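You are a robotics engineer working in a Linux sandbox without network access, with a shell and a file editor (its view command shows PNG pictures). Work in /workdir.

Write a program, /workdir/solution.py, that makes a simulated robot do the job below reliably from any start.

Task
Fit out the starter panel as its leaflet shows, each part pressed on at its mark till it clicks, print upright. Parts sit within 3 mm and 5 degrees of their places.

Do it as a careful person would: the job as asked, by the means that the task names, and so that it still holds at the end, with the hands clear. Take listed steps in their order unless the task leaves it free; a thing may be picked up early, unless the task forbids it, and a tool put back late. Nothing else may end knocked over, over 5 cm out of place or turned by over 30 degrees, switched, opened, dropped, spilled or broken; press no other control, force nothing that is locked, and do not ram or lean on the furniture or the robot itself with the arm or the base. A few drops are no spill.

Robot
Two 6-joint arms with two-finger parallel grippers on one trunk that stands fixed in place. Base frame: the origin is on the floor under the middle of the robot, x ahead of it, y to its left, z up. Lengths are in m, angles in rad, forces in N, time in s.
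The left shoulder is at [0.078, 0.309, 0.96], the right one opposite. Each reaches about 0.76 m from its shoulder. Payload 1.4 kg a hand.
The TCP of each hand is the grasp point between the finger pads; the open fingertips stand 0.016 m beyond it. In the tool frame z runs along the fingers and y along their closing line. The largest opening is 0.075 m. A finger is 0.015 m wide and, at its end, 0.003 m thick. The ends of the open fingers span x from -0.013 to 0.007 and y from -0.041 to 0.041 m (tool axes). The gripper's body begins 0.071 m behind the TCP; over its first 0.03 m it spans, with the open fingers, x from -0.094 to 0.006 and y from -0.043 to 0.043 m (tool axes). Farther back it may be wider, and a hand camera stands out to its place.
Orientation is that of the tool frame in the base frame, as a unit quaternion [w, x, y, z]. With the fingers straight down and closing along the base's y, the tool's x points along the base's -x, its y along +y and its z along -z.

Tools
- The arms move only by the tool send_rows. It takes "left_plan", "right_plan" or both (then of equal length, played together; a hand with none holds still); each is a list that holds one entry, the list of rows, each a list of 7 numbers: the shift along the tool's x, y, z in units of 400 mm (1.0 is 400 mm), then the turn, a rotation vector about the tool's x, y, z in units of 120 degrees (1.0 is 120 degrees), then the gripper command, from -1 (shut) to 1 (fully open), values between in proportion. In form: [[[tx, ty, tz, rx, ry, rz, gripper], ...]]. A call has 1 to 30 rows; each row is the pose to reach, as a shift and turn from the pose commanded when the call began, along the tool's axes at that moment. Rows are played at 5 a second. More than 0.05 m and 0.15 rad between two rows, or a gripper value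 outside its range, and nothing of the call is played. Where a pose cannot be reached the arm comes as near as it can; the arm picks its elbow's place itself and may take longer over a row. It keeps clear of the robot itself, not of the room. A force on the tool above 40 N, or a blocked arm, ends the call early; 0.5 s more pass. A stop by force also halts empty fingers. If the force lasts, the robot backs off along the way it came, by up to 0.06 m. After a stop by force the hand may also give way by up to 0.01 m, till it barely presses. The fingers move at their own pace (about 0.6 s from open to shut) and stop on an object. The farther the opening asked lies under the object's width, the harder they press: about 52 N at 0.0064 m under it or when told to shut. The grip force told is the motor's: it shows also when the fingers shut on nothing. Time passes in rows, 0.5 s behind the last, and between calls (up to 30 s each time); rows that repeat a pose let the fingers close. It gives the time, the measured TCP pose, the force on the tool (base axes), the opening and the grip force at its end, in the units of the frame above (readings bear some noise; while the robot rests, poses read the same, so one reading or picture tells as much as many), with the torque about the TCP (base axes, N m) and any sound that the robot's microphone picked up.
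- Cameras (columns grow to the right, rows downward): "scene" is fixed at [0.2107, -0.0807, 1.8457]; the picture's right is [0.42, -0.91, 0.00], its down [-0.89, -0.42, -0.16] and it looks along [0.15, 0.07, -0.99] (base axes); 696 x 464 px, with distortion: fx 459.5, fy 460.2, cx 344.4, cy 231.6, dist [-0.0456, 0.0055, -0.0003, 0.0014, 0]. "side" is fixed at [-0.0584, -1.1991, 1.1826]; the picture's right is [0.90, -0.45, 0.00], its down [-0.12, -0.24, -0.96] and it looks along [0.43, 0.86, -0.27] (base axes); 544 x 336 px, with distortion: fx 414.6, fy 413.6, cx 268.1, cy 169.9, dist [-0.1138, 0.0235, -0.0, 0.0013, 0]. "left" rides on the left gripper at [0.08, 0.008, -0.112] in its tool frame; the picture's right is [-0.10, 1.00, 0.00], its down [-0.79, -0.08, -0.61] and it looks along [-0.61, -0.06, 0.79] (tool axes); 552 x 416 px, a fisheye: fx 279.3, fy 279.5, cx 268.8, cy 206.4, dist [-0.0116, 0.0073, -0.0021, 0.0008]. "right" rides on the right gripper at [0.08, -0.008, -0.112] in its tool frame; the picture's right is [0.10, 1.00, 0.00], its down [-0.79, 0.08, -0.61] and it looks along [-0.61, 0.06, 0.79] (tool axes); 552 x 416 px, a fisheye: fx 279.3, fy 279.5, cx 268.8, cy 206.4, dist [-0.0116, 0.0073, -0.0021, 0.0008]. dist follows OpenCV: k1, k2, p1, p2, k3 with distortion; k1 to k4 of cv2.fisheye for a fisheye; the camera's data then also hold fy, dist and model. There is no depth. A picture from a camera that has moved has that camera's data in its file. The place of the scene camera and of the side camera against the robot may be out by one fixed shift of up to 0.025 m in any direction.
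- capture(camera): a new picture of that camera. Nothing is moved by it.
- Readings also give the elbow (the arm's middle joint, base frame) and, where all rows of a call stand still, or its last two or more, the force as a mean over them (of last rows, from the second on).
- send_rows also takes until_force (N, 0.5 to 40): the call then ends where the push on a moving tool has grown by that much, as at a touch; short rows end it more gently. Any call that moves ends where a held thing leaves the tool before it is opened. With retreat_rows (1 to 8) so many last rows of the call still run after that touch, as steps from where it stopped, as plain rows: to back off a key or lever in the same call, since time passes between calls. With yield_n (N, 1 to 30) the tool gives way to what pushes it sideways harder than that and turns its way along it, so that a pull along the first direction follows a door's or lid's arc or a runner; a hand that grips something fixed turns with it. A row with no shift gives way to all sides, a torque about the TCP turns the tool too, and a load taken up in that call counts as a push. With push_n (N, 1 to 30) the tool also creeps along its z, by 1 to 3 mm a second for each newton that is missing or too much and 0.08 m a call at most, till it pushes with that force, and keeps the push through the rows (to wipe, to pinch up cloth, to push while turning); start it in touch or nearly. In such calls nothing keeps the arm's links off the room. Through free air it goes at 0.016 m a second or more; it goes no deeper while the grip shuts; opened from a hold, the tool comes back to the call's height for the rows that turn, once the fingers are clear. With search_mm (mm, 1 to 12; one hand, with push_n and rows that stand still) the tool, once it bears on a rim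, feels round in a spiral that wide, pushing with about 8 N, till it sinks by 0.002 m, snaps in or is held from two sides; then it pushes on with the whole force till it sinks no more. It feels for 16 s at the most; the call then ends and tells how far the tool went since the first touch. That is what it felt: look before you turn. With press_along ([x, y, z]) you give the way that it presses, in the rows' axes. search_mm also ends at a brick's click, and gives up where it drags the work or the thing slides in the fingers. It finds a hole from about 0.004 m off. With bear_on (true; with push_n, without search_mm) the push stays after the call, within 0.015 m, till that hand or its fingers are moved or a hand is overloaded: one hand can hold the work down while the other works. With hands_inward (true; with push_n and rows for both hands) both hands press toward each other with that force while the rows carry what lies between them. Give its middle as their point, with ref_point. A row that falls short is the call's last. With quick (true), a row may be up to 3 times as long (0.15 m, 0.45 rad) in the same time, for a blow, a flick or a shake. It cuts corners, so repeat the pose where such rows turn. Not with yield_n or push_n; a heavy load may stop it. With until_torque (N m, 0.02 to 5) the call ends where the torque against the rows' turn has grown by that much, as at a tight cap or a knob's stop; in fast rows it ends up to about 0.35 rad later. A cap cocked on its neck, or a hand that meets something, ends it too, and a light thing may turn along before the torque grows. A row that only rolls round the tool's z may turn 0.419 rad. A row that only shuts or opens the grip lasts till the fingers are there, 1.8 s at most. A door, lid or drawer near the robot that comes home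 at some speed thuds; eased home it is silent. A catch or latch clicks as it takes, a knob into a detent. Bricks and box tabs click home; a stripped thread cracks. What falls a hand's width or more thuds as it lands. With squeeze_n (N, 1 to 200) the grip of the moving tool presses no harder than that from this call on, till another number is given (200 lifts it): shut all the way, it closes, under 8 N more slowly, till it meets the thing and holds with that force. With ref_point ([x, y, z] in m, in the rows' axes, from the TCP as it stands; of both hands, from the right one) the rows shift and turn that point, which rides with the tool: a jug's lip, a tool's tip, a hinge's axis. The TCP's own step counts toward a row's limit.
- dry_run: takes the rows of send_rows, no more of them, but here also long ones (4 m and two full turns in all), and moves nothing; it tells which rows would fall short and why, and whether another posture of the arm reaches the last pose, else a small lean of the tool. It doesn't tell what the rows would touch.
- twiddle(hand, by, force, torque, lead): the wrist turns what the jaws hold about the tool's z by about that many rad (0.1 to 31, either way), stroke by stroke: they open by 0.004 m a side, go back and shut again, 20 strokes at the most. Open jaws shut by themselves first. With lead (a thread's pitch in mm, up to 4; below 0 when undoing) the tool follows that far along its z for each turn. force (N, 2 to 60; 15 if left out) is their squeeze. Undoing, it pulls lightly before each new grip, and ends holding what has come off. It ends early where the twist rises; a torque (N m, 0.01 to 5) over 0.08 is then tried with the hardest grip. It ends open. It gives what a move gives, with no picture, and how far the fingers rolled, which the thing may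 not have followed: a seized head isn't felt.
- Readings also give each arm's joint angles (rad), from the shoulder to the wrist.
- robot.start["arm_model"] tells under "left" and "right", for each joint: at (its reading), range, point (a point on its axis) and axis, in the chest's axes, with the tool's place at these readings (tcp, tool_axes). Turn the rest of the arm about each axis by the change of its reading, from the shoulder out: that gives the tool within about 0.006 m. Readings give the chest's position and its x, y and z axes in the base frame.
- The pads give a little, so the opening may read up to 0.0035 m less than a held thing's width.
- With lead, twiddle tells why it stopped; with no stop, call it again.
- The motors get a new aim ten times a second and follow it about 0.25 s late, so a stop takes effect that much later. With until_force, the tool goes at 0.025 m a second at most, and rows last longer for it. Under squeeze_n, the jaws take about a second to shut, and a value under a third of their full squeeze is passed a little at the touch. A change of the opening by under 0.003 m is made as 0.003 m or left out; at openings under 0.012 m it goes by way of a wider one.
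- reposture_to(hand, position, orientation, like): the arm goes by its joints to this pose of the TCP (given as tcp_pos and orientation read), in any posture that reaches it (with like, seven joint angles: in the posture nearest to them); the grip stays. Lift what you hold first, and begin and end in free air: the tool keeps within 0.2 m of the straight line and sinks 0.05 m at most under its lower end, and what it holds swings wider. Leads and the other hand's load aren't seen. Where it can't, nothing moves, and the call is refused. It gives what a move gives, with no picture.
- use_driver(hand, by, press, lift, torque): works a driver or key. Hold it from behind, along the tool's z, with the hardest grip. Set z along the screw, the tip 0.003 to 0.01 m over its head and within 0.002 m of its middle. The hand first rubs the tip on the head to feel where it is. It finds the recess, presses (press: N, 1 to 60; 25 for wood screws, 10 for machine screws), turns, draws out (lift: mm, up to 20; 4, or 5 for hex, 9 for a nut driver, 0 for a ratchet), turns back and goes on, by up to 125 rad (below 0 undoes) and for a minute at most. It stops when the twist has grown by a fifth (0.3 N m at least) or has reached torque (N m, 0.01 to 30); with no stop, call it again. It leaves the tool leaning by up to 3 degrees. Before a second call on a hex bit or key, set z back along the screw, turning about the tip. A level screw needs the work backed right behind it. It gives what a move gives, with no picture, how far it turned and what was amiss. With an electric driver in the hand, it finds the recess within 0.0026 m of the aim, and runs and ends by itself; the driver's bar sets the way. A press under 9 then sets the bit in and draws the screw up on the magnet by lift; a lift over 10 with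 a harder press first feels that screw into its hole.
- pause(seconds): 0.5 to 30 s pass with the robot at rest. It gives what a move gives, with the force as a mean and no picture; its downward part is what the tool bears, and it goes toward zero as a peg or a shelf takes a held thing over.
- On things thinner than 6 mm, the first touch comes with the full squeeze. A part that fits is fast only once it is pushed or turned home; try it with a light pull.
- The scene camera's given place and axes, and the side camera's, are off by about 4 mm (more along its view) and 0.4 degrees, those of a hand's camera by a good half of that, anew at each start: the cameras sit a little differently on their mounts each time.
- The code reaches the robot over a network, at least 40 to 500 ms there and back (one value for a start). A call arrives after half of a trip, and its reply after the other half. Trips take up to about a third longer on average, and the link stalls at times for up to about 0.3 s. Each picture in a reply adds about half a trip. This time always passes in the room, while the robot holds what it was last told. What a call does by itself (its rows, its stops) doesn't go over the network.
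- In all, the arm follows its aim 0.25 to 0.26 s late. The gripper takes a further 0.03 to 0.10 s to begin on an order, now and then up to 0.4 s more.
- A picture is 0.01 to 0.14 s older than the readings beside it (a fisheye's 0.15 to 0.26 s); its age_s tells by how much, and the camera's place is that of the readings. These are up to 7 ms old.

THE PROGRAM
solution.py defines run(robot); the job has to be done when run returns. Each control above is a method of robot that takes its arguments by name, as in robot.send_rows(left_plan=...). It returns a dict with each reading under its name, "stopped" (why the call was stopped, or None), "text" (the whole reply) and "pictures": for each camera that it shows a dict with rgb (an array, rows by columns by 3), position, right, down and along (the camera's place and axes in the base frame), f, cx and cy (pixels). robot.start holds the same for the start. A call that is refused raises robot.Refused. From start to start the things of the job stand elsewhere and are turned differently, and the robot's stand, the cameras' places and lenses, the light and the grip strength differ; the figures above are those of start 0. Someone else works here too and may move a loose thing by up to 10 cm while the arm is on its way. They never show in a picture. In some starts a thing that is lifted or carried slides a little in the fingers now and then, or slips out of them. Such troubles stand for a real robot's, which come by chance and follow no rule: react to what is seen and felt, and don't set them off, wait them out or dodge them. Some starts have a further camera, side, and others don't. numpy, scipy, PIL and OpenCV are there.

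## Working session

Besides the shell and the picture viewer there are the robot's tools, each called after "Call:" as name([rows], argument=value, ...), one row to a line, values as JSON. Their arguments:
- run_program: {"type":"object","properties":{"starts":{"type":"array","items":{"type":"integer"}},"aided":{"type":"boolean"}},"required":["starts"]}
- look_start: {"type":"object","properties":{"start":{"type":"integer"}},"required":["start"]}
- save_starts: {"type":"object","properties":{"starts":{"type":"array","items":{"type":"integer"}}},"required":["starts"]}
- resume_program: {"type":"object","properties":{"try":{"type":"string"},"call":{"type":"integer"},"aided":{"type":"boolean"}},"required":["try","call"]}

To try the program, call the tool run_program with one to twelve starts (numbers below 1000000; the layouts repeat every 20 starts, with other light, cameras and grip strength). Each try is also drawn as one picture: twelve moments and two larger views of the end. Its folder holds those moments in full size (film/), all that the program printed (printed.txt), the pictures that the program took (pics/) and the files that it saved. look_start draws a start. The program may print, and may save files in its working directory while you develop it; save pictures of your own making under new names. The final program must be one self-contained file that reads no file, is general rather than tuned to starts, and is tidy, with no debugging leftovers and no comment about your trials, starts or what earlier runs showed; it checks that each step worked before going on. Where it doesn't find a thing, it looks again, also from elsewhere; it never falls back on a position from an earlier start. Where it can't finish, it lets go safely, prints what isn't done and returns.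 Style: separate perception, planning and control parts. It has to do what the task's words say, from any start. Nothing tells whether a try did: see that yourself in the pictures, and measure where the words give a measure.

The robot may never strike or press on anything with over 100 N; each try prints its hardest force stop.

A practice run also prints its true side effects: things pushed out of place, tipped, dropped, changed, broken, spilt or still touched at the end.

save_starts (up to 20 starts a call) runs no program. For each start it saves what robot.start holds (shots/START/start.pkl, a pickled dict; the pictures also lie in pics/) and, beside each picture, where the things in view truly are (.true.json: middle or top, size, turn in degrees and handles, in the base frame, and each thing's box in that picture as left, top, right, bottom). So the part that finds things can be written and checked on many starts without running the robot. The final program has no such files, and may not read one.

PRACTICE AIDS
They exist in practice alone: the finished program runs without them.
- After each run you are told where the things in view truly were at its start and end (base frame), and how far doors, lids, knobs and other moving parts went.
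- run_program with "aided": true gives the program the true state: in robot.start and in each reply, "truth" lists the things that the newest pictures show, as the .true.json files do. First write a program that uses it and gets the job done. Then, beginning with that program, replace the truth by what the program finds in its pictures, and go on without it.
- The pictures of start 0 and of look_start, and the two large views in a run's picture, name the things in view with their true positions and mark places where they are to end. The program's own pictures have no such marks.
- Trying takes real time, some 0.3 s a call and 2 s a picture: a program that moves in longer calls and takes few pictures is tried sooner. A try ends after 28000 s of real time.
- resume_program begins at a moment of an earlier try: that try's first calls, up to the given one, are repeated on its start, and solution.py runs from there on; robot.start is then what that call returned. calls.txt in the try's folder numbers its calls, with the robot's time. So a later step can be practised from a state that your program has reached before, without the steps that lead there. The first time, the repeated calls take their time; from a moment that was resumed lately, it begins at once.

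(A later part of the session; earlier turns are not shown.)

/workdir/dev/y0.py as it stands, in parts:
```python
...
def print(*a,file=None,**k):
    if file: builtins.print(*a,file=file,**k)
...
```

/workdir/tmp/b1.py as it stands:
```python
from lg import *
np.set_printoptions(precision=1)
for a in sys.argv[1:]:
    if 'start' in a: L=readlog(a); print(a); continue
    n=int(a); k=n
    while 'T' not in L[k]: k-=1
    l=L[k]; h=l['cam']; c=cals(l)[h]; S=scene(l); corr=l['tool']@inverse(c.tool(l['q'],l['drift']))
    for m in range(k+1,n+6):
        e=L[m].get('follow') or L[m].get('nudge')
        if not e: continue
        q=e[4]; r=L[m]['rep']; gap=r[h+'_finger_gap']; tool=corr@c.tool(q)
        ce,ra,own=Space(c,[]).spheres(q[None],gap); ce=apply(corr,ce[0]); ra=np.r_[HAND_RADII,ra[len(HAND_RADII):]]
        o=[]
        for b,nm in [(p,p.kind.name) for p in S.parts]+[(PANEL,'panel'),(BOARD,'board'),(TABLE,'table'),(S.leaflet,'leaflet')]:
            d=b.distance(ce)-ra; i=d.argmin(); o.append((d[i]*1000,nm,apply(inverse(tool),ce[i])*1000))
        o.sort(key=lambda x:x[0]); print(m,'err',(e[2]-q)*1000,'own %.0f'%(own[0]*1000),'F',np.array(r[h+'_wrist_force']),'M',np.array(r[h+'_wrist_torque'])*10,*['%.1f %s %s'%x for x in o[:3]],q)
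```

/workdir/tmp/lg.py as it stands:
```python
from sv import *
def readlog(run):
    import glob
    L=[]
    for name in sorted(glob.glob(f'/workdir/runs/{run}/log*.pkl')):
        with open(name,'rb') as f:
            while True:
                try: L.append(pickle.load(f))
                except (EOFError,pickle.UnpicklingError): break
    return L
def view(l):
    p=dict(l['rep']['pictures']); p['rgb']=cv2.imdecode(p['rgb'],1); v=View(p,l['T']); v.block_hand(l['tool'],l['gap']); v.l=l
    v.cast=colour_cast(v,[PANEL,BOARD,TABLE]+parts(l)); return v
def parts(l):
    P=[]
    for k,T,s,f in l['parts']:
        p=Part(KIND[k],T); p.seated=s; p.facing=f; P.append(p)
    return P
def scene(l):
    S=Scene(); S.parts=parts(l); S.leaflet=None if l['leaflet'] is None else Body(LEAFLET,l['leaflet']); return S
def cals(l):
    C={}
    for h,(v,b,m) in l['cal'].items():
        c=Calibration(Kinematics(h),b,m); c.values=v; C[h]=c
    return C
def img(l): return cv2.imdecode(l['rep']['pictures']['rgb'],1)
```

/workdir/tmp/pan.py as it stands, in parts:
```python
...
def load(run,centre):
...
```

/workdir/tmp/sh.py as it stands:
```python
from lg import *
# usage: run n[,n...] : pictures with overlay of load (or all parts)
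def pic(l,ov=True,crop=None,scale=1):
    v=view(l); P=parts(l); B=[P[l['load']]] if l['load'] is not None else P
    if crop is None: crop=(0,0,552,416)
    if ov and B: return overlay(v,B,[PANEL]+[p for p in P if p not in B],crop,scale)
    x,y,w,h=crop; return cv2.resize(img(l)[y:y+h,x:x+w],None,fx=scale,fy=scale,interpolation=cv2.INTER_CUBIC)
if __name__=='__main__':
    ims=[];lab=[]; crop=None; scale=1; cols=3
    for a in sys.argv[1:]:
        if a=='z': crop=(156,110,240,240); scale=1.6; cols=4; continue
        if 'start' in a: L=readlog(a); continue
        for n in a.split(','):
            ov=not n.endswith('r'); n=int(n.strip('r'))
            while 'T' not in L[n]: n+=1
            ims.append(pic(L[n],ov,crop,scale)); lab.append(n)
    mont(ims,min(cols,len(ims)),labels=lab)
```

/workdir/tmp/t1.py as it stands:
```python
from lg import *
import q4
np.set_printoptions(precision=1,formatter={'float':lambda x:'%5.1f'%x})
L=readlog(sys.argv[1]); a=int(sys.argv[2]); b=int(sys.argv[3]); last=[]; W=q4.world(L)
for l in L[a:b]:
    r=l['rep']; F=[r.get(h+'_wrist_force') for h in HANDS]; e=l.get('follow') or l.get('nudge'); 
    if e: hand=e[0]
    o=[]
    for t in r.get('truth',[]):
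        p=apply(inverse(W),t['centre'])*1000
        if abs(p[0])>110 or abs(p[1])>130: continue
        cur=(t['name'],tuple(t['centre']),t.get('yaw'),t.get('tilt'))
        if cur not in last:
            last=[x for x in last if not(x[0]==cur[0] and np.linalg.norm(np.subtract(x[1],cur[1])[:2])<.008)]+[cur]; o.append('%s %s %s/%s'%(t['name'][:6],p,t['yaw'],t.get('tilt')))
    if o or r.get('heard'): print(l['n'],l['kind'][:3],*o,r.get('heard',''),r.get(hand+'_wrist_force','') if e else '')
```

```bash
cd /workdir/tmp && cat > t6.py <<'E'
import pickle,numpy as np
np.set_printoptions(precision=2,suppress=True,linewidth=200)
R=[a for a in pickle.load(open('att.pkl','rb')) if len(a['o'])>4 and 'end' in a and a['o'][:,4].any() and abs(a['o'][-1,0])<4]
for name,S in (('big',(0,6,7)),('narrow',(1,2,3)),('socket',(4,)),('stop',(5,13)),('term',(8,9,10,11,12)),('block',(14,)),('relay',(15,))):
    for h in 'LR':
        A=[a for a in R if a['step'] in S and a['hand']==h]
        if len(A)<4: continue
        t=np.array([a['o'][-1,0] for a in A]); e=np.array([a['end'][0] for a in A]); g=np.array([a['goal'][0] for a in A]); f=np.array([a['F'][-1][0] for a in A])
        c=np.linalg.lstsq(np.c_[np.ones(len(t)),g,e],t,rcond=None)[0]
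        print(name,h,len(A),'true %.2f %.2f'%(t.mean(),t.std()),'est-true %.2f %.2f'%((e-t).mean(),(e-t).std()),'goal-true %.2f %.2f'%((g-t).mean(),(g-t).std()),'coef',c,'res %.2f'%(np.c_[np.ones(len(t)),g,e]@c-t).std(),'rot sd',np.array([a['end'][3:5] for a in A]).std(0), 'max e %.1f'%e.max())
E
python t6.py; grep -n "def verify" -A32 ../src/g_finding.py; grep -n "FINGER_EDGES\|def hand_spheres" -B1 -A3 ../src/d_robot.py | head -40
```

```text
big L 21 true -0.16 0.27 est-true 0.17 0.39 goal-true -0.14 0.27 coef [-0.15  0.05  0.35] res 0.19 rot sd [4.95 5.24] max e 1.8
big R 21 true 0.03 0.46 est-true 0.12 0.52 goal-true -0.31 0.47 coef [-0.25 -0.74  0.42] res 0.38 rot sd [8.45 5.36] max e 1.5
narrow L 26 true -0.30 0.46 est-true -0.09 0.59 goal-true 0.33 0.47 coef [-0.12 -0.12  0.44] res 0.34 rot sd [6.5  6.04] max e 1.5
narrow R 18 true 0.47 0.95 est-true -0.11 0.67 goal-true 0.01 0.78 coef [0.01 0.46 0.67] res 0.63 rot sd [ 6.57 11.83] max e 1.4
socket L 7 true 0.20 0.00 est-true -0.21 0.26 goal-true -0.23 0.29 coef [0.2 0.  0. ] res 0.00 rot sd [1.87 1.91] max e 0.5
socket R 13 true -0.26 0.50 est-true 0.13 0.60 goal-true 0.25 0.67 coef [-0.43 -0.35 -1.22] res 0.44 rot sd [3.11 6.5 ] max e 0.3
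stop L 9 true -0.50 0.74 est-true 0.89 0.57 goal-true 0.47 0.68 coef [-0.78  0.25  0.75] res 0.56 rot sd [0.86 4.  ] max e 1.3
stop R 30 true 0.10 0.66 est-true 0.53 0.45 goal-true -0.04 0.79 coef [-0.52 -0.1   0.99] res 0.45 rot sd [3.37 5.32] max e 1.7
term L 47 true -0.66 0.73 est-true 0.40 0.65 goal-true 0.66 0.81 coef [-0.5   0.01  0.6 ] res 0.58 rot sd [2.57 3.85] max e 1.3
term R 48 true 0.29 0.73 est-true 0.21 0.84 goal-true -0.39 0.93 coef [ 0.07 -0.53  0.33] res 0.66 rot sd [4.65 8.8 ] max e 1.9
block R 11 true -0.56 0.48 est-true 0.28 0.50 goal-true 0.62 0.51 coef [-0.46  0.29  0.44] res 0.41 rot sd [5.11 4.02] max e 0.6
relay R 15 true -0.80 0.63 est-true 0.34 0.94 goal-true 0.80 0.52 coef [-0.71  1.23  0.19] res 0.48 rot sd [1.58 5.17] max e 1.7
241:def verify(views, part, others, doubt=1.0, by_paint=0.3):
242-    """Fit a part that is about right to its best views; gives how well (0 to 1) they bear it out."""
243-    views, others, results = best_views(views, part, 4), nearby(part, others), []
244-    for T, level in [(part.T, True)] if part.seated else rests(part, others):
245-        body = Body(part.shape, T)
246-        height, tilt = (0.5 * MM, 0.012) if level else (2.5 * MM, 0.08)
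247-        for scale in (doubt, 0.4):
248-            fit = Fit(views, [body], others, shift(body.middle), np.array([2 * MM * scale] * 2 + [height, tilt, tilt, 0.07 * scale]))
249-            body.T, height, tilt = fit.G @ body.T, 0.4 * height, 0.4 * tilt
250-            if fit.match < 0.3:
251-                break
252-        afloat = max(abs(overlap(body, others)) - 2.5 * MM, 0) * (not part.seated)
253-        merit = fit.match * paint_match(views, body, others) ** by_paint * np.exp(-afloat / (10 * MM))
254-        results.append((merit - 0.03 * (not level), body.T))
255-    merit, part.T = max(results, key=lambda result: result[0])
256-    return merit
257-
258-
259-def find_parts(views, kinds, known, low, high, least, attitudes, lifts=(0.0,)):
260-    """Search a stretch of the table for one part of each listed kind, beside the bodies already known."""
261-    sweep = Sweep(views, low, high, [body for body in known if body not in (BOARD, TABLE)], 0.085 + max(lifts))
262-    trials = []
263-    for kind in dict.fromkeys(kinds):
264-        count = 2 * kinds.count(kind) + 2 + 30 // len(kinds)
265-        candidates = [candidate for attitude in attitudes(kind) for lift in lifts
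266-                      for candidate in sweep.candidates(kind.shape, attitude, min(count, 16), lift)]
267-        for _, T in sorted(candidates, key=lambda candidate: -candidate[0])[:count + len(candidates) // 12]:
268-            part = Part(kind, T)
269-            trials.append((verify(views, part, known), part))
270-    found = []
271-    for merit, part in sorted(trials, key=lambda trial: -trial[0]):
272-        wanted = sum(other.kind is part.kind for other in found) < kinds.count(part.kind)
273-        if merit > least and wanted and not any(clash(part, other) for other in known + found):
123-
124:def hand_spheres():
125-    """Spheres that fill the shut hand: centres, radii, and the finger (-1, 1, or 0 for none) each moves with."""
126-    spheres = [(x, y, -74, 13, 0) for x in (-83, -57, -31, -5) for y in (-33, -11, 11, 33)]
127-    spheres += [(-44, 0, z, 34, 0) for z in (-110, -138, -166)] + [(84, 0, -117, 22, 0), (35, 0, -112, 10, 0)]
--
138-HAND_CENTRES, HAND_RADII, HAND_SIDES = hand_spheres()
139:FINGER_EDGES = np.array([(x * MM, side, z * MM) for z in range(16, -46, -4) for x in finger_section(z)[:2] for side in SIDES])
```

```bash
cd /workdir/runs && for s in 57 65; do grep -B13 -A2 "SETBACK.*force on the tool" 016_start$s/out.txt | cut -c1-190; done; cd ../tmp; python q4.py 016_start57 648,656 016_start65 608,616 | cut -c1-140
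```

```text
f3.0 3.1 2.6     #637 m0.66 e1.7      confirm grey terminal 0.69 moved 0.6 0.2
f2.1 2.1 3.0 3.0 1.7    gap 49.1 of 49.8
f4.2     #644 m0.75 e1.7      load ['0.82', '0.82', '0.82'] [ 0.5  0.1  0.5 -2.4  2.1 -2.7]
   then True 3.5 [ 12.9 -72.    0.4] z [-0.1 -0.  -1. ]
f1.4     #646 m0.84 e0.5      load ['0.80', '0.81', '0.80'] [ -0.1   0.    0.2  -0.5 -11.2  -1.9]
   goal [-0.3  0.   0.   0.   0.   0. ] leeway 0.9
f1.0 1.2     #648 m0.87 e1.3   at [ 1.6  0.4  1.   2.7 -7.4 -3.2] 1.9
f2.0 1.3 0.8 0.4     #652 m0.89 e1.2   at [ 0.1 -0.4 -1.5 -1.2  2.4 -1. ] 0.9
1.1 0.9 0.3     #655 m0.87 e0.5   at [-0.7 -0.4 -1.3  0.8  6.2  4. ] 0.4
   low [-0.  -0.   4.8 -2.7  9.9  4. ]
   F12 [ 0.8 -0.3  5.8 -1.6  6.9  2.1]
   F18 [ 0.3 -0.7  2.9 -2.9 11.2  2.2]
   !! 661 {'heard': 'snap'} stopped in row 3 (left hand): the force on the tool passed its limit at 40 N (the readings are from after the stop); the commanded pose is now the measured one
  SETBACK the left arm fell short: stopped in row 3 (left hand): the force on the tool passed its limit at 40 N (the readings are from after the stop); the commanded pose is now the measured
f1.0 STEP 9 grey terminal right down cost 7.7 at [265.2 -10.1  13.7] up [ 0. -0.  1.] z [ 0. -0. -1.] pad [ 0.   0.  21.1] y [-1. -0.  0.] # 664 cpu 144 min 27
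f1.4 f3.5     #669 m0.66 e1.4      confirm grey terminal 0.76 moved 1.0 0.6
--
   F12 [ 0.4 -0.7  3.6 -4.8  7.8  4.2]
   F18 [-0.5 -0.9 -2.2 -6.  14.4  3.4]
   F25 [-0.7 -1.5 -2.7 -6.9 16.5  3.2]
   F31 [-0.8 -1.6 -2.9 -7.6 16.8  3.4]
    #1121 m0.88 e0.4   stuck [-0.1 -0.2 -1.4 -3.1 13.8  2.5] bias -0.2
f1.6    pull 15 rose 13.5
f3.6     #1124 m0.81 e1.1      load ['0.85', '0.85', '0.85'] [-0.2  0.  -0.1 -0.9 -5.4  0.1]
   goal [-0.3  0.   0.   0.   0.   0. ] leeway 0.5
f1.7 1.8     #1126 m0.87 e0.7   at [-1.   0.6  2.4  5.4 -3.4  3.4] 2.7
f1.6 0.6     #1128 m0.86 e1.0   at [ 0.5  0.5  1.9  4.3 -2.1 -3.2] 0.6
   low [ 0.5  0.5  6.4  0.5  3.4 -3.2]
   F12 [ 0.9  0.2  7.3  2.3 -0.3 -2.7]
   !! 1132 {} stopped in row 5 (left hand): the force on the tool passed its limit at 40 N (the readings are from after the stop); the commanded pose is now the measured one
  SETBACK the left arm fell short: stopped in row 5 (left hand): the force on the tool passed its limit at 40 N (the readings are from after the stop); the commanded pose is now the measured
f0.9     #1136 m0.85 e1.1      load ['0.88', '0.88', '0.88'] [-0.1 -0.1 -0.1 -1.3 -2.6  0.7]
f2.6 f2.3 2.3     #1139 m0.70 e1.6   at [-2.7  0.7  1.6  4.7  1.4  3. ] 3.2
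f1.8     #633 m0.98 e1.7      confirm grey terminal 0.82 moved 0.5 0.3
f1.9 1.8     #635 m0.98 e1.1      confirm grey terminal 0.79 moved 0.2 0.2
f3.5 3.6 1.7    gap 49.1 of 49.8
f0.7     #640 m0.98 e1.1      load ['0.79', '0.80', '0.80'] [-0.3 -0.1 -0.4 -9.1 -1.  -3.7]
   then True 3.5 [ 25.5 -72.    0.4] z [-0. -0. -1.]
f2.5     #643 m0.87 e1.0      load ['0.87', '0.87', '0.88'] [-0.1  0.1 -0.1 -2.5 -4.5 -1.2]
   goal [0.3 0.  0.  0.  0.  0. ] leeway 0.8
f1.1 1.1     #645 m0.87 e1.1   at [-0.2  0.1 -0.1 -0.3  1.3  1.1] 0.3
f4.4 1.8 0.7 0.6     #649 m0.83 e1.2   at [-0.5 -0.8 -0.9  1.5 10.6  4.1] 0.7
   low [ 0.1 -0.3  6.7 -0.8 12.9  4.2]
   F12 [0.8 0.1 7.7 2.  9.7 3.3]
   F18 [ 1.  -0.1  4.5 -0.1  9.8  4.2]
   !! 655 {'heard': 'snap'} stopped in row 3 (left hand): the force on the tool passed its limit at 40 N (the readings are from after the stop); the commanded pose is now the measured one
  SETBACK the left arm fell short: stopped in row 3 (left hand): the force on the tool passed its limit at 40 N (the readings are from after the stop); the commanded pose is now the measured
f1.1 STEP 10 grey terminal left down cost 18.9 at [132.5 -36.4  -1.8] up [-1.  0. -0.] z [ 0.1 -0.  -1. ] pad [-5.9  0.  21.1] y [ 0. -1.  0.] # 658 cpu 167 min 30
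f3.3     #660 m0.80 e2.0      confirm grey terminal 0.73 moved 0.6 0.3
648   seen [  5.3   0.4  15.9] true [  4.1   1.0  15.7] 90.0 0 
649 f read [  2.4   1.5  10.5] true [  1.1   2.0  10.7] 90.0 0 ask 0 Fz 2  
650 n read [  2.8   1.1  11.6] true [  1.1   2.0  10.7] 89.0 0 ask 0 Fz -1  
651 n read [  1.0  -0.4   8.3] true [  0.1   1.0   7.7] 90.0 1 ask 0 Fz 2  
652   seen [  1.1   0.5   7.9] true [  0.1   1.0   7.7] 90.0 1 
653 n read [  1.5   0.1   8.6] true [  0.1  -0.0   7.7] 91.0 1 ask 0 Fz -1  
654 n read [  0.8   0.2   8.7] true [ -0.9   1.0   8.7] 90.0 1 ask 0 Fz -1  
655   seen [  0.2   0.4   8.1] true [ -0.9   1.0   8.7] 90.0 1 
656 n read [  0.1  -0.1   6.0] true [ -0.9  -0.0   6.7] 90.0 1 ask 0 Fz 2  

608 n read [-323.0  38.5  -9.1] true [-323.5  39.0  -8.3] 80.0 1 ask -3 Fz 7  
609 n read [-323.3  38.8  -8.8] true [-323.5  39.0  -8.3] 80.0 1 ask 0 Fz 1  
610   read [-323.6  39.2  -8.2] true [-323.5  39.0  -8.3] 80.0 0 ask 0 Fz -1  
611 f read [-323.8  40.6  43.5] true [-323.5  39.0  -8.3] 80.0 0 ask 0 Fz -3  
612   seen [-326.6  42.9  -1.9] true [-323.5  39.0  -8.3] 80.0 0 
613   read [-313.2  19.5  56.4] true [-323.5  39.0  -8.3] 80.0 0 ask 0 Fz -1  
614 f read [-304.3  31.9  41.6] true [-323.5  39.0  -8.3] 80.0 0 ask 0 Fz 3  
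615   seen [-326.6  42.9  -1.9] true [-323.5  39.0  -8.3] 80.0 0 
616 f read [-304.4  39.9  10.1] true [-323.5  47.0  -2.3] 80.0 17 ask 0 Fz 4  
```

```bash
cd /workdir/runs && for s in 55 56 58 60 65 71 73; do echo "== $s"; awk '/^STEP/{st=$0} /SETBACK/ && !/force on|isn.t where|didn.t click/{print substr(st,1,150); print substr(p2,1,130); print substr(p1,1,130); print substr($0,1,150); print ""} {p2=p1;p1=$0}' 016_start$s/out.txt; done | sed 's/  */ /g'
```

```text
== 55
STEP 9 grey terminal left down cost 17.4 at [260.1 -64.8 -1. ] up [-1. -0. -0.] z [ 0.7 0.1 -0.7] pad [-5.9 0. 26.3] y [ 0. -1. 0.] # 796 cpu 128
STEP 9 grey terminal left down cost 17.4 at [260.1 -64.8 -1. ] up [-1. -0. -0.] z [ 0.7 0.1 -0.7] pad [-5.9 0. 26.3] y [ 0. -1
f1.7 #798 m0.87 e0.6 confirm grey terminal 0.79 moved 1.4 0.4
 SETBACK the grey terminal can't be taken that way after all

STEP 11 blue terminal right down cost 12.5 at [ 386.6 -100.4 -5.3] up [-1. -0.1 0.2] z [ 0.4 0.4 -0.8] pad [-3.6 0. 26.3] y [ 0. -1. 0.] # 961
f1.7 f0.8 0.9 #977 m0.79 e1.0 at [ 0.1 1.2 -0.5 8.9 -4.5 1.9] 1.4
f2.1 #983 m0.71 e0.8 confirm blue terminal 0.18 moved 14.4 0.1
 SETBACK the blue terminal didn't stay as it was set down

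STEP 14 contact block right press cost 7.9 at [229.8 111.3 8.6] up [-0. 0. 1.] z [ 0. 0.3 -1. ] pad [ 0. -13.5 11.9] y [-1. -0. -0.] # 1203 c
f1.1 #1205 m0.66 e1.0 confirm contact block 0.56 moved 1.6 0.9
f4.0 4.1 4.1 3.3 3.3 3.4 3.2 #1213 m0.73 e1.8 confirm contact block 0.59 moved 1.1 0.3
f0.6 SETBACK the contact block can't be taken that way after all

== 56
STEP 0 wide breaker right press cost 15.2 at [162.1 -75.9 32.2] up [ 0. -1. 0.] z [-0.8 -0.2 -0.5] pad [ 0. -30.5 36.5] y [-1. -0. -0.] # 99 cpu 
 #141 m0.77 e3.5 stuck [ 3.9 -11.9 -1.3 -61.8 -7.2 -1.9] bias 0.0
f5.9 #143 m0.70 e2.0 load ['0.41', '0.42', '0.66'] [ -0.4 0.1 1.5 -5.3 -205.9 0.4]
 SETBACK the wide breaker has slid in the fingers

STEP 3 timer right press cost 6.7 at [325.1 -63.2 27.2] up [-0. 0. 1.] z [-0.4 0.1 -0.9] pad [ 6.4 0. 62.4] y [0. 1. 0.] # 550 cpu 69 min 25
f7.6 #584 m0.78 e4.4 load ['0.63', '0.64', '0.65'] [-0. -0.1 0.1 0.7 1. -1.9]
 goal [0.9 0. 0. 0. 0. 0. ] leeway -0.4
f4.1 4.4 4.3 12.3 7.2 5.0 2.9 SETBACK something is in the way of the right hand

STEP 11 blue terminal left down cost 17.2 at [ 154.5 -171. -1.9] up [-1. -0. 0.] z [ 0.3 0.7 -0.6] pad [-3.6 0. 16. ] y [ 0. -1. 0.] # 1208 cp
STEP 11 blue terminal left down cost 17.2 at [ 154.5 -171. -1.9] up [-1. -0. 0.] z [ 0.3 0.7 -0.6] pad [-3.6 0. 16. ] y [ 0
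f2.6 !! 1212 {'left hand out of reach, approached as far as the arm can': "row 6 (row 6: the arm would meet the robot's body; s
 SETBACK the left arm fell short: out of reach

== 58
STEP 0 wide breaker left down cost 20.0 at [-263.5 178. 9.4] up [ 1. -0. -0.] z [ 0. 0.3 -0.9] pad [17. 0. 56.6] y [ 0. -1. -0.] # 71 cpu 22
f1.4 1.4 #77 m0.81 e0.1 confirm wide breaker 0.72 moved 0.9 0.8
f1.9 2.0 1.3 gap 49.7 of 44.6
f2.4 SETBACK the fingers didn't shut on the wide breaker as they should

STEP 1 narrow breaker right press cost 9.5 at [-136.6 -48.3 28.9] up [-0. -0. 1.] z [-0.3 -0. -1. ] pad [ 4.3 0. 62.7] y [0. 1. 0.] # 207 cpu 3
f1.7 1.7 gap 47.3 of 44.6
f2.0 #217 m0.89 e2.0 load ['0.20', '0.25', '0.25'] [ 0.9 0.1 0.6 -1.1 6.3 4.1]
 SETBACK the narrow breaker doesn't show in the hand as it was taken

STEP 4 relay socket right down cost 8.4 at [-262.3 -55. 6.6] up [-0. 0. 1.] z [-0. 0.5 -0.9] pad [ 0. -6.5 24.8] y [1. 0. 0.] # 518 cpu 58 m
STEP 4 relay socket right down cost 8.4 at [-262.3 -55. 6.6] up [-0. 0. 1.] z [-0. 0.5 -0.9] pad [ 0. -6.5 24.8] y [1. 0
f5.8 #521 m0.79 e9.0 confirm relay socket 0.90 moved 0.4 0.4
 SETBACK the relay socket can't be taken that way after all

STEP 13 end stop left down cost 22.7 at [ 155. -113.1 -2.5] up [-1. -0. 0.] z [ 0. 0.7 -0.7] pad [-4.8 0. 22.9] y [ 0. -1. 0.] # 1087 cpu 202
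f2.5 f3.8 #1092 m0.58 e3.3 confirm end stop 0.86 moved 3.5 0.4
 !! 1093 {'left hand out of reach, approached as far as the arm can': "row 2 (row 2: the arm would meet the robot's body; short 
f1.9 SETBACK the left arm fell short: out of reach

== 60
STEP 0 wide breaker left down cost 21.2 at [-197.1 155. 15.5] up [ 1. 0. -0.2] z [ 0.2 0.5 -0.8] pad [22. 0. 62.7] y [-0. -1. -0.] # 73 cpu
f1.8 1.7 gap 47.5 of 44.6
f3.1 #84 m0.69 e8.1 load ['0.18', '0.29', '0.32'] [ 2.9 -1.4 5. -11. 4.2 -41.4]
 SETBACK the wide breaker doesn't show in the hand as it was taken

STEP 0 wide breaker right press cost 19.0 at [-178.9 57.6 18.8] up [1. 0. 0.] z [-0.8 0. -0.6] pad [22. 0. 62.7] y [0. 1. 0.] # 115 cpu 24 mi
 goal [-0.3 0. 0. 0. 0. 0. ] leeway 0.2
f3.8 4.0 2.8 2.9 2.1 #136 m0.83 e1.7 at [ 2.8 1.2 -1.5 0.6 -2.7 -2.6] 3.4
f6.8 6.9 6.4 5.4 5.2 SETBACK something is in the way of the right hand

STEP 1 narrow breaker right press cost 8.2 at [-136.9 -35.5 28.9] up [ 0. -0. 1.] z [-0.4 -0.1 -0.9] pad [ 4.3 0. 62.7] y [0. 1. 0.] # 205 cpu 3
f1.0 #222 m0.83 e3.4 load ['0.73', '0.73', '0.73'] [ 0.2 -0. -0.2 -1. -2.9 2.4]
 goal [0.2 0. 0. 0. 0. 0. ] leeway 0.1
f3.3 3.5 4.1 6.5 2.6 4.6 2.9 SETBACK something is in the way of the right hand

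STEP 2 narrow breaker right press cost 7.8 at [280.1 7.4 29.4] up [ 0. -0. 1.] z [-0.4 0.3 -0.9] pad [ 4.3 0. 62.7] y [0. 1. 0.] # 328 cpu 43 m
 goal [0.8 0. 0. 0. 0. 0. ] leeway 0.1
f3.1 3.1 3.3 2.2 #342 m0.83 e1.1 at [ 2.5 1.5 -0.5 1.6 -4.7 -5.6] 2.9
f4.4 4.8 4.7 3.0 3.0 5.0 SETBACK something is in the way of the right hand

STEP 3 timer right press cost 9.7 at [-138.8 -32.8 27.2] up [ 0. -0. 1.] z [-0.3 -0. -1. ] pad [ 6.4 0. 62.4] y [0. 1. 0.] # 502 cpu 58 min 22
f0.7 0.7 gap 45.6 of 44.6
f2.4 #512 m0.83 e1.3 load ['0.26', '0.25', '0.25'] [-0.2 0.6 -0.3 -2.9 5.5 13.8]
 SETBACK the timer doesn't show in the hand as it was taken

STEP 8 grey terminal right down cost 16.1 at [ 168.1 -167.9 -1.8] up [-1. -0. -0.] z [ 0.4 0.7 -0.6] pad [-3.6 0. 26.3] y [ 0. -1. 0.] # 863 cpu
STEP 8 grey terminal right down cost 16.1 at [ 168.1 -167.9 -1.8] up [-1. -0. -0.] z [ 0.4 0.7 -0.6] pad [-3.6 0. 26.3] y [ 0
 !! 865 {'right hand out of reach, approached as far as the arm can': "row 1 (row 1: the arm would meet the robot's body; short 
 SETBACK the right arm fell short: out of reach

STEP 8 grey terminal right down cost 19.0 at [ 168.2 -168. -1.6] up [-1. 0. 0.] z [ 0.4 0.7 -0.6] pad [-3.6 0. 26.3] y [ 0. -1. 0.] # 876 cpu
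f3.4 #878 m0.60 e0.7 confirm grey terminal 0.78 moved 2.5 0.5
 !! 879 {'right hand out of reach, approached as far as the arm can': "row 2 (row 2: the arm would meet the robot's body; short 
f2.4 SETBACK the right arm fell short: out of reach

== 65
STEP 9 grey terminal left press cost 4.6 at [-299.3 -33. 13.1] up [-0. -0. 1.] z [-0. 0. -1.] pad [ 3.6 0. 21.1] y [0. 1. 0.] # 612 cpu 154 mi
STEP 9 grey terminal left press cost 4.6 at [-299.3 -33. 13.1] up [-0. -0. 1.] z [-0. 0. -1.] pad [ 3.6 0. 21.1] y [0. 1. 
f4.7 #615 m0.91 e0.6 confirm grey terminal 0.68 moved 1.4 0.5
f4.8 4.9 4.6 4.2 5.2 f1.7 SETBACK something is in the way of the left hand

== 71
STEP 2 narrow breaker left press cost 6.2 at [-325.4 -55.2 29.5] up [-0. -0. 1.] z [ 0.1 -0. -1. ] pad [ 4.3 0. 56.6] y [0. 1. 0.] # 161 cpu 33
STEP 2 narrow breaker left press cost 6.2 at [-325.4 -55.2 29.5] up [-0. -0. 1.] z [ 0.1 -0. -1. ] pad [ 4.3 0. 56.6] y [0.
f1.2 #163 m0.81 e0.9 confirm narrow breaker 0.77 moved 1.0 0.1
f5.5 5.9 5.4 5.7 5.6 f0.2 SETBACK something is in the way of the left hand

STEP 15 orange relay right down cost 17.6 at [403.5 122.1 -10.9] up [-1. 0. 0.] z [ 0.3 0.1 -1. ] pad [-5.7 8.8 23.6] y [ 0. -0. -1.] # 955 cpu 25
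f1.1 1.1 #959 m0.99 e1.2 confirm orange relay 0.62 moved 0.5 0.5
f3.5 3.6 2.0 2.0 1.5 gap 40.0 of 34.8
f0.4 SETBACK the fingers didn't shut on the orange relay as they should

== 73
STEP 0 wide breaker left down cost 14.3 at [-255.3 161.4 14.6] up [ 1. 0. -0.2] z [ 0. 0.5 -0.9] pad [22. 0. 62.7] y [-0. -1. -0.] # 74 cpu
f2.3 2.2 1.4 gap 44.8 of 44.6
 !! 84 {} stopped in row 9 (left hand): the held thing left the tool; the commanded pose is now the measured one
 SETBACK the left arm fell short: stopped in row 9 (left hand): the held thing left the tool; the commanded pose is now the measured one

STEP 15 orange relay right down cost 16.1 at [388.7 86.9 -9.3] up [-1. 0. -0.] z [ 0. 0. -1.] pad [ 0. 3.8 23.6] y [ 0. -0. -1.] # 1122 cpu 226 
f2.5 2.4 #1127 m0.99 e1.9 confirm orange relay 0.57 moved 0.2 0.6
f1.1 1.1 gap 40.3 of 34.8
f1.0 SETBACK the fingers didn't shut on the orange relay as they should
```

```bash
cd /workdir/tmp && cat > t7.py <<'E'
from lg import *
np.set_printoptions(precision=1,formatter={'float':lambda x:'%5.1f'%x})
for a in sys.argv[1:]:
    if 'start' in a: L=readlog(a); print(a); continue
    a,b=map(int,a.split(','))
    for l in L[a:b]:
        e=l.get('follow') or l.get('nudge')
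        if e: print(l['n'],'f' if 'follow' in l else 'n','want',(e[2]-e[1])*1000,'got',(e[4]-e[1])*1000,'lead',(e[3]-e[2])*1000,'F',np.array(l['rep'][e[0]+'_wrist_force'])); q=e[4]
    print(q)
E
python t7.py 016_start56 584,593 016_start60 136,144 222,231 342,351 016_start65 613,622 016_start71 161,170; python t1.py 016_start56 584 593 | tail -7 | cut -c1-150;  python q4.py 016_start60 222,230 | cut -c1-120
```

```text
016_start56
585 f want [  7.2   4.0 137.0 -131.1  10.6  13.1] got [  4.4   8.0 123.4 -130.3   4.5   9.3] lead [  2.9  21.8  -5.4 -13.4   0.9   8.8] F [  1.4   0.2   1.7]
586 n want [  9.0   0.0   0.0  10.1  17.4   7.9] got [  0.5  -1.6  -4.7  14.5   7.4   3.3] lead [  2.9  -5.3 -20.4  11.9   1.0   8.8] F [-11.9  -4.4  -3.1]
587 n want [ 15.1   0.0   0.0   0.0  27.5  10.2] got [ 11.8   1.5 -33.6   9.5  20.1   3.6] lead [  5.4  -5.3 -20.5  -0.8   1.2   8.8] F [-12.7  -4.9  -1.2]
588 n want [ -7.7   0.0  43.9 -19.2 -21.5  -4.0] got [-11.1  -2.2  29.7 -17.4 -18.0  -9.8] lead [-10.8  -5.3  -5.6 -13.2 -27.3 -15.8] F [  7.3   3.6   0.4]
589 n want [  0.0   0.0  22.2  -8.0 -12.2   4.0] got [  0.0   0.2   9.4  -5.6 -14.1   6.1] lead [ -2.7  -5.4  -5.4 -13.3 -27.5  11.3] F [  2.0   0.9   0.4]
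590 n want [ 10.4   0.0   0.0   9.4  28.9   7.7] got [  6.3  -0.2  -1.4   5.8  24.5  10.9] lead [  5.4  -5.3 -20.4  11.8   1.1  11.3] F [ -1.9  -1.5  -2.2]
591 n want [  6.0   0.0   0.0   5.1   9.1   0.0] got [  2.0   0.3 -26.4  23.2   6.0  -1.5] lead [  5.4  -5.3 -20.4  11.8   1.2  -2.3] F [ -4.4  -2.5  -1.6]
[  0.3   1.2   0.7   1.0   1.2   2.0]
016_start60
137 f want [ 11.5  17.0 -16.0  -6.9  -1.2  11.1] got [  2.7  23.1 -28.8  -1.3  -1.7   9.2] lead [  6.1   7.4 -33.1 -23.3 -48.0  12.1] F [-13.1  -4.9  -1.7]
138 n want [ 11.0   0.0   0.0   4.5   0.0   0.0] got [  1.1  -0.4  -2.7   5.2   1.7   0.1] lead [  6.1 -21.4 -19.8  -0.2 -43.2  -0.6] F [ -2.0  -2.1  -3.8]
139 n want [ 10.7   0.0   0.0   0.0   0.0   0.0] got [  1.6  -0.1  -0.5   3.6   0.8  -0.0] lead [  8.6 -21.4 -19.8 -11.7 -43.1  -0.6] F [  0.9  -2.2  -3.6]
140 n want [  9.2   0.0   0.0   0.0   0.0   4.0] got [  1.4  -0.3   0.7   0.4   3.2   1.8] lead [ 11.1 -21.4 -19.8 -11.6 -43.1  12.1] F [ -4.8  -3.3  -4.2]
142 f want [ -1.0 -44.0 -112.6 157.8  -0.1  -1.2] got [ -3.3 -36.8 -119.1 166.2   0.8  -1.0] lead [ -3.4 -49.3 -35.4   0.7 -43.2  -4.3] F [ -2.4  -0.4  -7.5]
[  0.3   1.2   0.7   1.1   1.0   1.9]
223 f want [ 15.1  30.0  89.1 -114.3  -5.8  11.7] got [ 12.4  22.1 101.5 -115.4  -3.1  16.5] lead [  4.1  18.3   2.2 -12.3 -24.6  11.5] F [ -2.4  -1.3   0.8]
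224 n want [  7.8   0.0   0.0  -7.2   5.1   0.0] got [  1.4  -1.3   4.0 -17.5   3.1  -1.2] lead [  4.1  -8.5 -10.9 -12.6  -1.2  -1.0] F [  0.5  -1.8  -1.1]
225 n want [  5.6   0.0   0.0   6.9   0.0   0.0] got [  1.4  -0.3  17.4   2.3   0.6  -0.3] lead [  6.6  -8.5 -10.9   7.0 -12.8  -1.0] F [ -7.9  -3.0  -3.2]
226 n want [  0.0   0.0 -12.2   0.0 -11.4  -4.0] got [  0.2  -2.0 -19.0  13.3  -4.2  -7.2] lead [ -2.8  -8.5 -24.2  -2.8 -24.7 -13.6] F [ -9.6  -1.9  -1.6]
227 n want [  8.9   0.0   0.0  -5.8  15.7  13.9] got [  7.1   3.3 -11.8  -8.1  11.5  13.8] lead [  9.0  -8.6 -10.8 -15.4   1.4  11.6] F [  6.9   1.1   0.1]
228 n want [  6.0   0.0   0.0  12.3  15.2   4.0] got [  4.3  -1.4  -4.2  22.9  15.9   1.8] lead [  9.0  -8.5 -11.0   9.5   1.5  11.5] F [-10.4  -4.3  -2.2]
229 n want [ -9.6  10.2   0.0 -10.9 -29.7 -11.2] got [-17.3   6.9   0.9 -15.2 -25.9 -14.8] lead [-14.7  18.3 -11.2 -14.9 -27.1 -13.6] F [ -4.4  -0.7   1.8]
[  0.3   1.2   0.8   1.1   1.2   1.9]
343 f want [ 10.2  16.9 -10.1  -8.9  -4.3   6.1] got [  6.7  16.4 -13.7  -8.3   2.0   9.9] lead [  3.4  16.6 -22.2 -15.4 -28.3  12.1] F [-12.6  -2.6  -0.1]
344 n want [  8.0   0.0   0.0   4.0   0.0   0.0] got [  0.2   1.6  -4.1   2.1  -0.7  -0.2] lead [  3.4  -9.6  -8.7   6.2 -14.9  -0.7] F [  7.7   0.5  -1.9]
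345 n want [  7.6   0.0   0.0   4.8   0.0   0.0] got [  3.4  -1.2   1.0  -0.1   1.1   0.1] lead [  5.9  -9.6  -8.8   6.2 -14.9  -0.7] F [  6.8   0.3  -0.9]
346 n want [  4.6   0.0   0.0   4.1   0.0   0.0] got [  0.0   0.0   0.0   0.0   0.0   0.0] lead [  5.9  -9.6  -8.8   8.7 -14.9  -0.7] F [  7.4   0.2  -2.4]
347 n want [  4.6   0.0   0.0   4.1   0.0   0.0] got [  1.7   0.0  -0.4  24.5  -1.0  -1.5] lead [  8.4  -9.5  -8.8  11.3 -14.9  -0.7] F [ -5.6  -1.9  -1.9]
349 f want [ -1.1 -50.0 -104.2 155.4  -0.0  -1.3] got [ -3.5 -51.6 -100.5 150.3  -0.3  -0.1] lead [ -4.9 -35.2 -22.9   6.6 -15.0  -4.8] F [ -1.6  -0.3  -4.8]
[  0.2   1.1   0.8   1.1   1.0   1.8]
016_start65
614 f want [ -1.3  75.2  26.0 -85.4  -2.6  -0.4] got [ -3.8  77.3  31.5 -83.5 -14.4  12.9] lead [ -1.2  16.0  11.5 -12.5  -7.0  -0.3] F [ -0.5   0.5   2.6]
616 f want [  2.7  85.8  36.8 -132.6   2.3 -13.2] got [  3.7  76.2  40.9 -148.1   5.4 -19.1] lead [  2.9  16.3  10.7 -12.4   7.2 -12.4] F [  1.5  -0.3   4.1]
617 n want [  1.5   9.0   0.0  10.0   0.0   4.9] got [  3.0   0.1   0.1  -0.2  -0.2   9.6] lead [  4.2  16.3  -1.3  10.1   0.6  14.7] F [ -1.2   0.7   3.2]
618 n want [  0.0   9.0   0.0   9.7   5.0  -4.0] got [ -0.3   1.9  -0.7   1.4   1.3  -7.7] lead [  0.1  18.8  -1.3  12.7  12.4 -12.4] F [ -5.7   0.1   3.9]
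619 n want [-13.6   0.0   0.0  14.2 -24.3 -10.0] got [ -8.2  -2.2  -0.3   0.1 -11.5 -16.0] lead [ -3.9  -2.9  -1.3  15.2 -13.5 -12.4] F [  1.1  -0.7   1.0]
621 f want [ -1.0 -120.5 -61.9 184.6  -0.1  -1.0] got [  0.2 -125.2 -50.0 174.3   1.5  -1.1] lead [ -0.9 -21.4 -14.1   9.9   0.4  -2.3] F [ -1.9   0.1  -3.4]
[ -0.0   0.4   2.0   0.7   1.6  -1.8]
016_start71
162 f want [-657.5 -876.7 1382.4 -416.1 -20.3 -672.8] got [-660.3 -870.9 1375.2 -412.6 -22.8 -677.2] lead [ -5.5 -19.1  10.8 -13.1 -12.0 -15.1] F [  6.7  -0.4  -0.2]
164 f want [ -2.5  79.1  82.6 -163.0   3.3  -0.4] got [ -1.9  76.8  79.5 -134.4   4.2  -3.1] lead [ -3.5  14.9  11.0 -13.5   9.9  -0.5] F [ -0.3  -1.0   5.1]
165 n want [-11.1   0.0   0.0 -22.2 -12.9  -7.1] got [ -6.6  -3.4  -1.5   1.4 -11.4  -5.1] lead [ -5.4  -2.7  -1.6 -13.6 -11.6 -14.6] F [ -1.4  -3.2   2.7]
166 n want [  0.0   9.1   0.0 -24.9   5.1   4.0] got [  0.2   3.4   0.9  -2.2   6.4   6.9] lead [ -0.2  15.0  -1.6 -16.0  11.8  16.4] F [ -2.8  -0.1   5.5]
167 n want [  3.7   9.0   0.0 -24.3   5.0  -4.0] got [  2.7   0.0   0.7  -1.6   8.9   0.1] lead [  5.0  17.5  -1.6 -18.5  11.8 -14.6] F [ -4.5   0.1   5.3]
169 f want [ -0.4 -108.7 -111.9 224.5   0.4  -0.4] got [ -0.4 -113.7 -106.1 219.0  -0.0   1.0] lead [ -0.8 -19.7 -14.9   9.7   1.3  -0.8] F [ -1.4   0.4  -3.7]
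[ -0.0   0.1   2.2   0.8   1.4  -1.6]
585 sen blue t [ 23.0  76.0  55.2] -90.0/1  [1.4, 0.2, 1.7]
586 sen blue t [ 24.0  75.0  55.2] -91.0/1  [-11.9, -4.4, -3.1]
587 sen blue t [ 20.0  78.0  62.2] -90.0/2  [-12.7, -4.9, -1.2]
588 sen blue t [ 23.0  77.0  57.2] -90.0/1  [7.3, 3.6, 0.4]
589 sen blue t [ 21.0  75.0  56.2] -90.0/1  [2.0, 0.9, 0.4]
590 sen blue t [ 23.0  76.0  53.2] -91.0/1  [-1.9, -1.5, -2.2]
591 sen blue t [ 22.0  76.0  60.2] -91.0/2  [-4.4, -2.5, -1.6]
222   seen [ 12.6   3.5  51.8] true [ 13.0   3.0  52.9] -90.0 1 
223 f read [  5.7  -1.5  15.2] true [  6.0  -3.0  15.9] -90.0 1 ask 0 Fz 1  
224 n read [  5.5   2.6  15.2] true [  5.0  -0.0  14.9] -90.0 0 ask 0 Fz -1  
225 n read [  6.8  -3.4  10.1] true [  6.0  -6.0   9.9] -90.0 1 ask 0 Fz -3  
226 n read [  5.0  -1.5  16.6] true [  5.0  -4.0  15.9] -90.0 0 ask 0 Fz -2  
227 n read [  2.2   2.8  17.4] true [  1.0  -1.0  16.9] -90.0 1 ask 0 Fz 0  
228 n read [  4.8  -1.7  16.7] true [  3.0  -4.0  16.9] -90.0 2 ask 0 Fz -2  
229 n read [  7.4   3.1  16.2] true [  6.0  -0.0  16.9] -90.0 0 ask 0 Fz 2  
230   read [  8.1   4.6  17.9] true [  6.0  -0.0  16.9] -90.0 0 ask 0 Fz -1  
```

```bash
cd /workdir/tmp && python q4.py 016_start60 134,141 341,348 | cut -c1-120; python b1.py 016_start60 137 343 016_start65 615 016_start71 163 | sed 's/  */ /g' | cut -c1-230; python sh.py 016_start65 615 016_start71 163 016_start60 136
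```

```text
134 n read [  4.7   1.2  14.4] true [  3.8   3.0  13.9] -91.0 6 ask 0 Fz -4  
135 n read [  4.4  -0.2  13.9] true [  3.8   1.0  12.9] -91.0 6 ask 0 Fz -3  
136   seen [  6.5   1.2  13.4] true [  3.8   1.0  12.9] -91.0 6 
137 f read [  4.9   5.3   9.7] true [  2.8   6.0   9.9] -91.0 5 ask 0 Fz -2  
138 n read [  6.0   5.5  10.1] true [  2.8   5.0   9.9] -91.0 5 ask 0 Fz -4  
139 n read [  5.6   4.4  10.0] true [  2.8   4.0   8.9] -90.0 4 ask 0 Fz -4  
140 n read [  5.5   4.0   9.4] true [  2.8   4.0   8.9] -90.0 4 ask 0 Fz -4  
141   read [  6.2   4.1   9.3] true [  2.8   3.0   8.9] -90.0 4 ask 0 Fz -3  

341 n read [  7.3   1.9  15.5] true [  6.8   1.0  14.9] -90.0 1 ask 0 Fz -2  
342   seen [  7.3   1.5  14.4] true [  6.8   1.0  13.9] -90.0 1 
343 f read [  4.7   3.8   9.8] true [  3.8   4.0  10.9] -91.0 1 ask 0 Fz -0  
344 n read [  5.5   4.7  10.1] true [  3.8   4.0  10.9] -91.0 1 ask 0 Fz -2  
345 n read [  4.0   3.9  10.4] true [  2.8   3.0  10.9] -90.0 1 ask 0 Fz -1  
346 n read [  4.0   3.9  10.4] true [  2.8   3.0  10.9] -90.0 1 ask 0 Fz -2  
347 n read [  4.5  -2.8   9.6] true [  2.8  -2.0   9.9] -90.0 1 ask 0 Fz -2  
348   read [  6.4  -1.8   9.5] true [  2.8  -2.0   9.9] -90.0 1 ask 0 Fz -2  

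016_start60
137 err [ 8.9 -6.1 12.9 -5.6 0.5 1.9] own 30 F [-13.1 -4.9 -1.7] M [-0.8 -0.6 1.2] -2.8 wide breaker [ -2.6 -25.8 2. ] 45.1 panel [-70.2 -31.3 -38. ] 67.0 overload relay [-83. -11. -74.] [0.3 1.2 0.8 0.9 1. 1.9]
138 err [ 9.9 0.4 2.7 -0.8 -1.7 -0.1] own 30 F [-2. -2.1 -3.8] M [-0.4 -0.9 0.1] -2.9 wide breaker [ -1.1 -24.9 9. ] 45.8 panel [-70.2 -31.3 -38. ] 66.5 overload relay [-83. -11. -74.] [0.3 1.2 0.8 0.9 1. 1.9]
139 err [ 9.1 0.1 0.5 -3.6 -0.8 0. ] own 30 F [ 0.9 -2.2 -3.6] M [-0.3 0.7 0.1] -2.1 wide breaker [ -2.6 -25.8 2. ] 45.4 panel [-70.2 -31.3 -38. ] 67.1 overload relay [-83. -11. -74.] [0.3 1.2 0.8 0.9 1. 1.9]
140 err [ 7.8 0.3 -0.7 -0.4 -3.2 2.2] own 30 F [-4.8 -3.3 -4.2] M [-0.1 -1. 0.9] -1.8 wide breaker [ -2.6 -25.8 2. ] 45.0 panel [-70.2 -31.3 -38. ] 67.4 overload relay [-83. -11. -74.] [0.3 1.2 0.8 0.9 1. 1.9]
142 err [ 2.4 -7.3 6.5 -8.3 -0.8 -0.1] own 30 F [-2.4 -0.4 -7.5] M [-0.5 -0.6 -0.3] 24.9 wide breaker [ -5.7 -24.1 14.5] 87.7 panel [-70.2 -31.3 -38. ] 95.0 overload relay [-83. 11. -74.] [0.3 1.2 0.7 1.1 1. 1.9]
343 err [ 3.5 0.4 3.6 -0.6 -6.4 -3.8] own 30 F [-12.6 -2.6 -0.1] M [-1. -0.1 0.2] -1.8 narrow breaker [ 5.3 -23.8 14.5] 9.6 narrow breaker [ 5.3 -23.8 14.5] 27.9 wide breaker [ 5.3 -23.8 14.5] [0.2 1.1 0.9 0.9 1. 1.8]
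344 err [ 7.8 -1.6 4.1 1.9 0.7 0.2] own 30 F [ 7.7 0.5 -1.9] M [-0.2 -0.7 -0.1] -2.7 narrow breaker [ 5.3 -23.8 14.5] 10.4 narrow breaker [ 5.3 -23.8 14.5] 28.8 wide breaker [ 5.3 -23.8 14.5] [0.2 1.1 0.9 0.9 1. 1.8]
345 err [ 4.2 1.2 -1. 4.8 -1.1 -0.1] own 30 F [ 6.8 0.3 -0.9] M [0.1 0. 0.4] -1.8 narrow breaker [ -5.7 -23.8 14.5] 9.2 narrow breaker [ 5.3 -23.8 14.5] 27.3 wide breaker [ 5.3 -23.8 14.5] [0.2 1.1 0.9 0.9 1. 1.8]
346 err [4.6 0. 0. 4.1 0. 0. ] own 30 F [ 7.4 0.2 -2.4] M [-0.2 -0.3 0.4] -1.8 narrow breaker [ -5.7 -23.8 14.5] 9.2 narrow breaker [ 5.3 -23.8 14.5] 27.3 wide breaker [ 5.3 -23.8 14.5] [0.2 1.1 0.9 0.9 1. 1.8]
347 err [ 2.9 -0. 0.4 -20.4 1. 1.5] own 30 F [-5.6 -1.9 -1.9] M [ 0.1 -0.2 -0.1] -4.1 narrow breaker [-5.7 23.8 14.5] 9.4 narrow breaker [ 5.3 23.8 14.5] 27.9 wide breaker [ 5.3 -23.8 14.5] [0.2 1.1 0.9 0.9 1. 1.8]
016_start65
616 err [-0.9 9.6 -4. 15.6 -3.1 5.8] own 30 F [ 1.5 -0.3 4.1] M [-0.3 0.4 0.7] 2.7 grey terminal [ 5.3 -33.3 14.5] 34.7 board [ -5.7 -33.3 14.5] 43.7 table [ -5.7 -33.3 14.5] [ 0. 0.5 2.1 0.5 1.6 -1.8]
617 err [-1.5 8.9 -0.1 10.2 0.2 -4.7] own 30 F [-1.2 0.7 3.2] M [-0.2 -0.6 -0.8] 3.1 grey terminal [ -0.2 -33.3 14.5] 34.6 board [ -5.7 -33.3 14.5] 43.6 table [ -5.7 -33.3 14.5] [ 0. 0.5 2.1 0.5 1.6 -1.8]
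618 err [0.3 7.1 0.7 8.3 3.7 3.7] own 30 F [-5.7 0.1 3.9] M [-0.8 -0.7 0.5] 3.2 grey terminal [ 5.3 -33.3 14.5] 34.2 board [ -5.7 -33.3 14.5] 43.2 table [ -5.7 -33.3 14.5] [ 0. 0.5 2.1 0.5 1.6 -1.8]
619 err [ -5.3 2.2 0.3 14.1 -12.8 6. ] own 30 F [ 1.1 -0.7 1. ] M [ 0.6 -0.5 0.9] 2.4 grey terminal [ 5.3 -33.3 14.5] 34.4 board [ 5.3 -33.3 14.5] 43.4 table [ 5.3 -33.3 14.5] [-0. 0.5 2.1 0.5 1.6 -1.8]
016_start71
164 err [ -0.6 2.3 3.1 -28.6 -0.9 2.7] own 30 F [-0.3 -1. 5.1] M [-0.1 0.5 -0.4] 1.5 narrow breaker [ 5.3 30.9 14.5] 56.0 relay socket [-5.7 30.9 14.5] 67.8 contactor [-70.2 38.1 -38. ] [-0. 0.2 2.3 0.6 1.4 -1.6]
165 err [ -4.6 3.4 1.5 -23.6 -1.5 -1.9] own 30 F [-1.4 -3.2 2.7] M [ 1. -0.5 0.4] 2.6 narrow breaker [ 5.3 30.9 14.5] 56.2 relay socket [-5.7 30.9 14.5] 69.0 contactor [-70.2 38.1 -38. ] [-0. 0.2 2.3 0.6 1.4 -1.6]
166 err [ -0.2 5.8 -0.9 -22.7 -1.3 -2.9] own 30 F [-2.8 -0.1 5.5] M [ 0.1 0.2 -1. ] 1.6 narrow breaker [ 5.3 30.9 14.5] 56.4 relay socket [-5.7 30.9 14.5] 68.2 board [ 5.3 30.9 14.5] [-0. 0.2 2.3 0.6 1.4 -1.6]
167 err [ 1.1 9. -0.7 -22.7 -3.9 -4.1] own 30 F [-4.5 0.1 5.3] M [-0.6 -0.1 0.7] 1.7 narrow breaker [ 5.3 30.9 14.5] 57.0 relay socket [-5.7 30.9 14.5] 68.3 board [ 5.3 30.9 14.5] [-0. 0.2 2.3 0.6 1.4 -1.6]
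```

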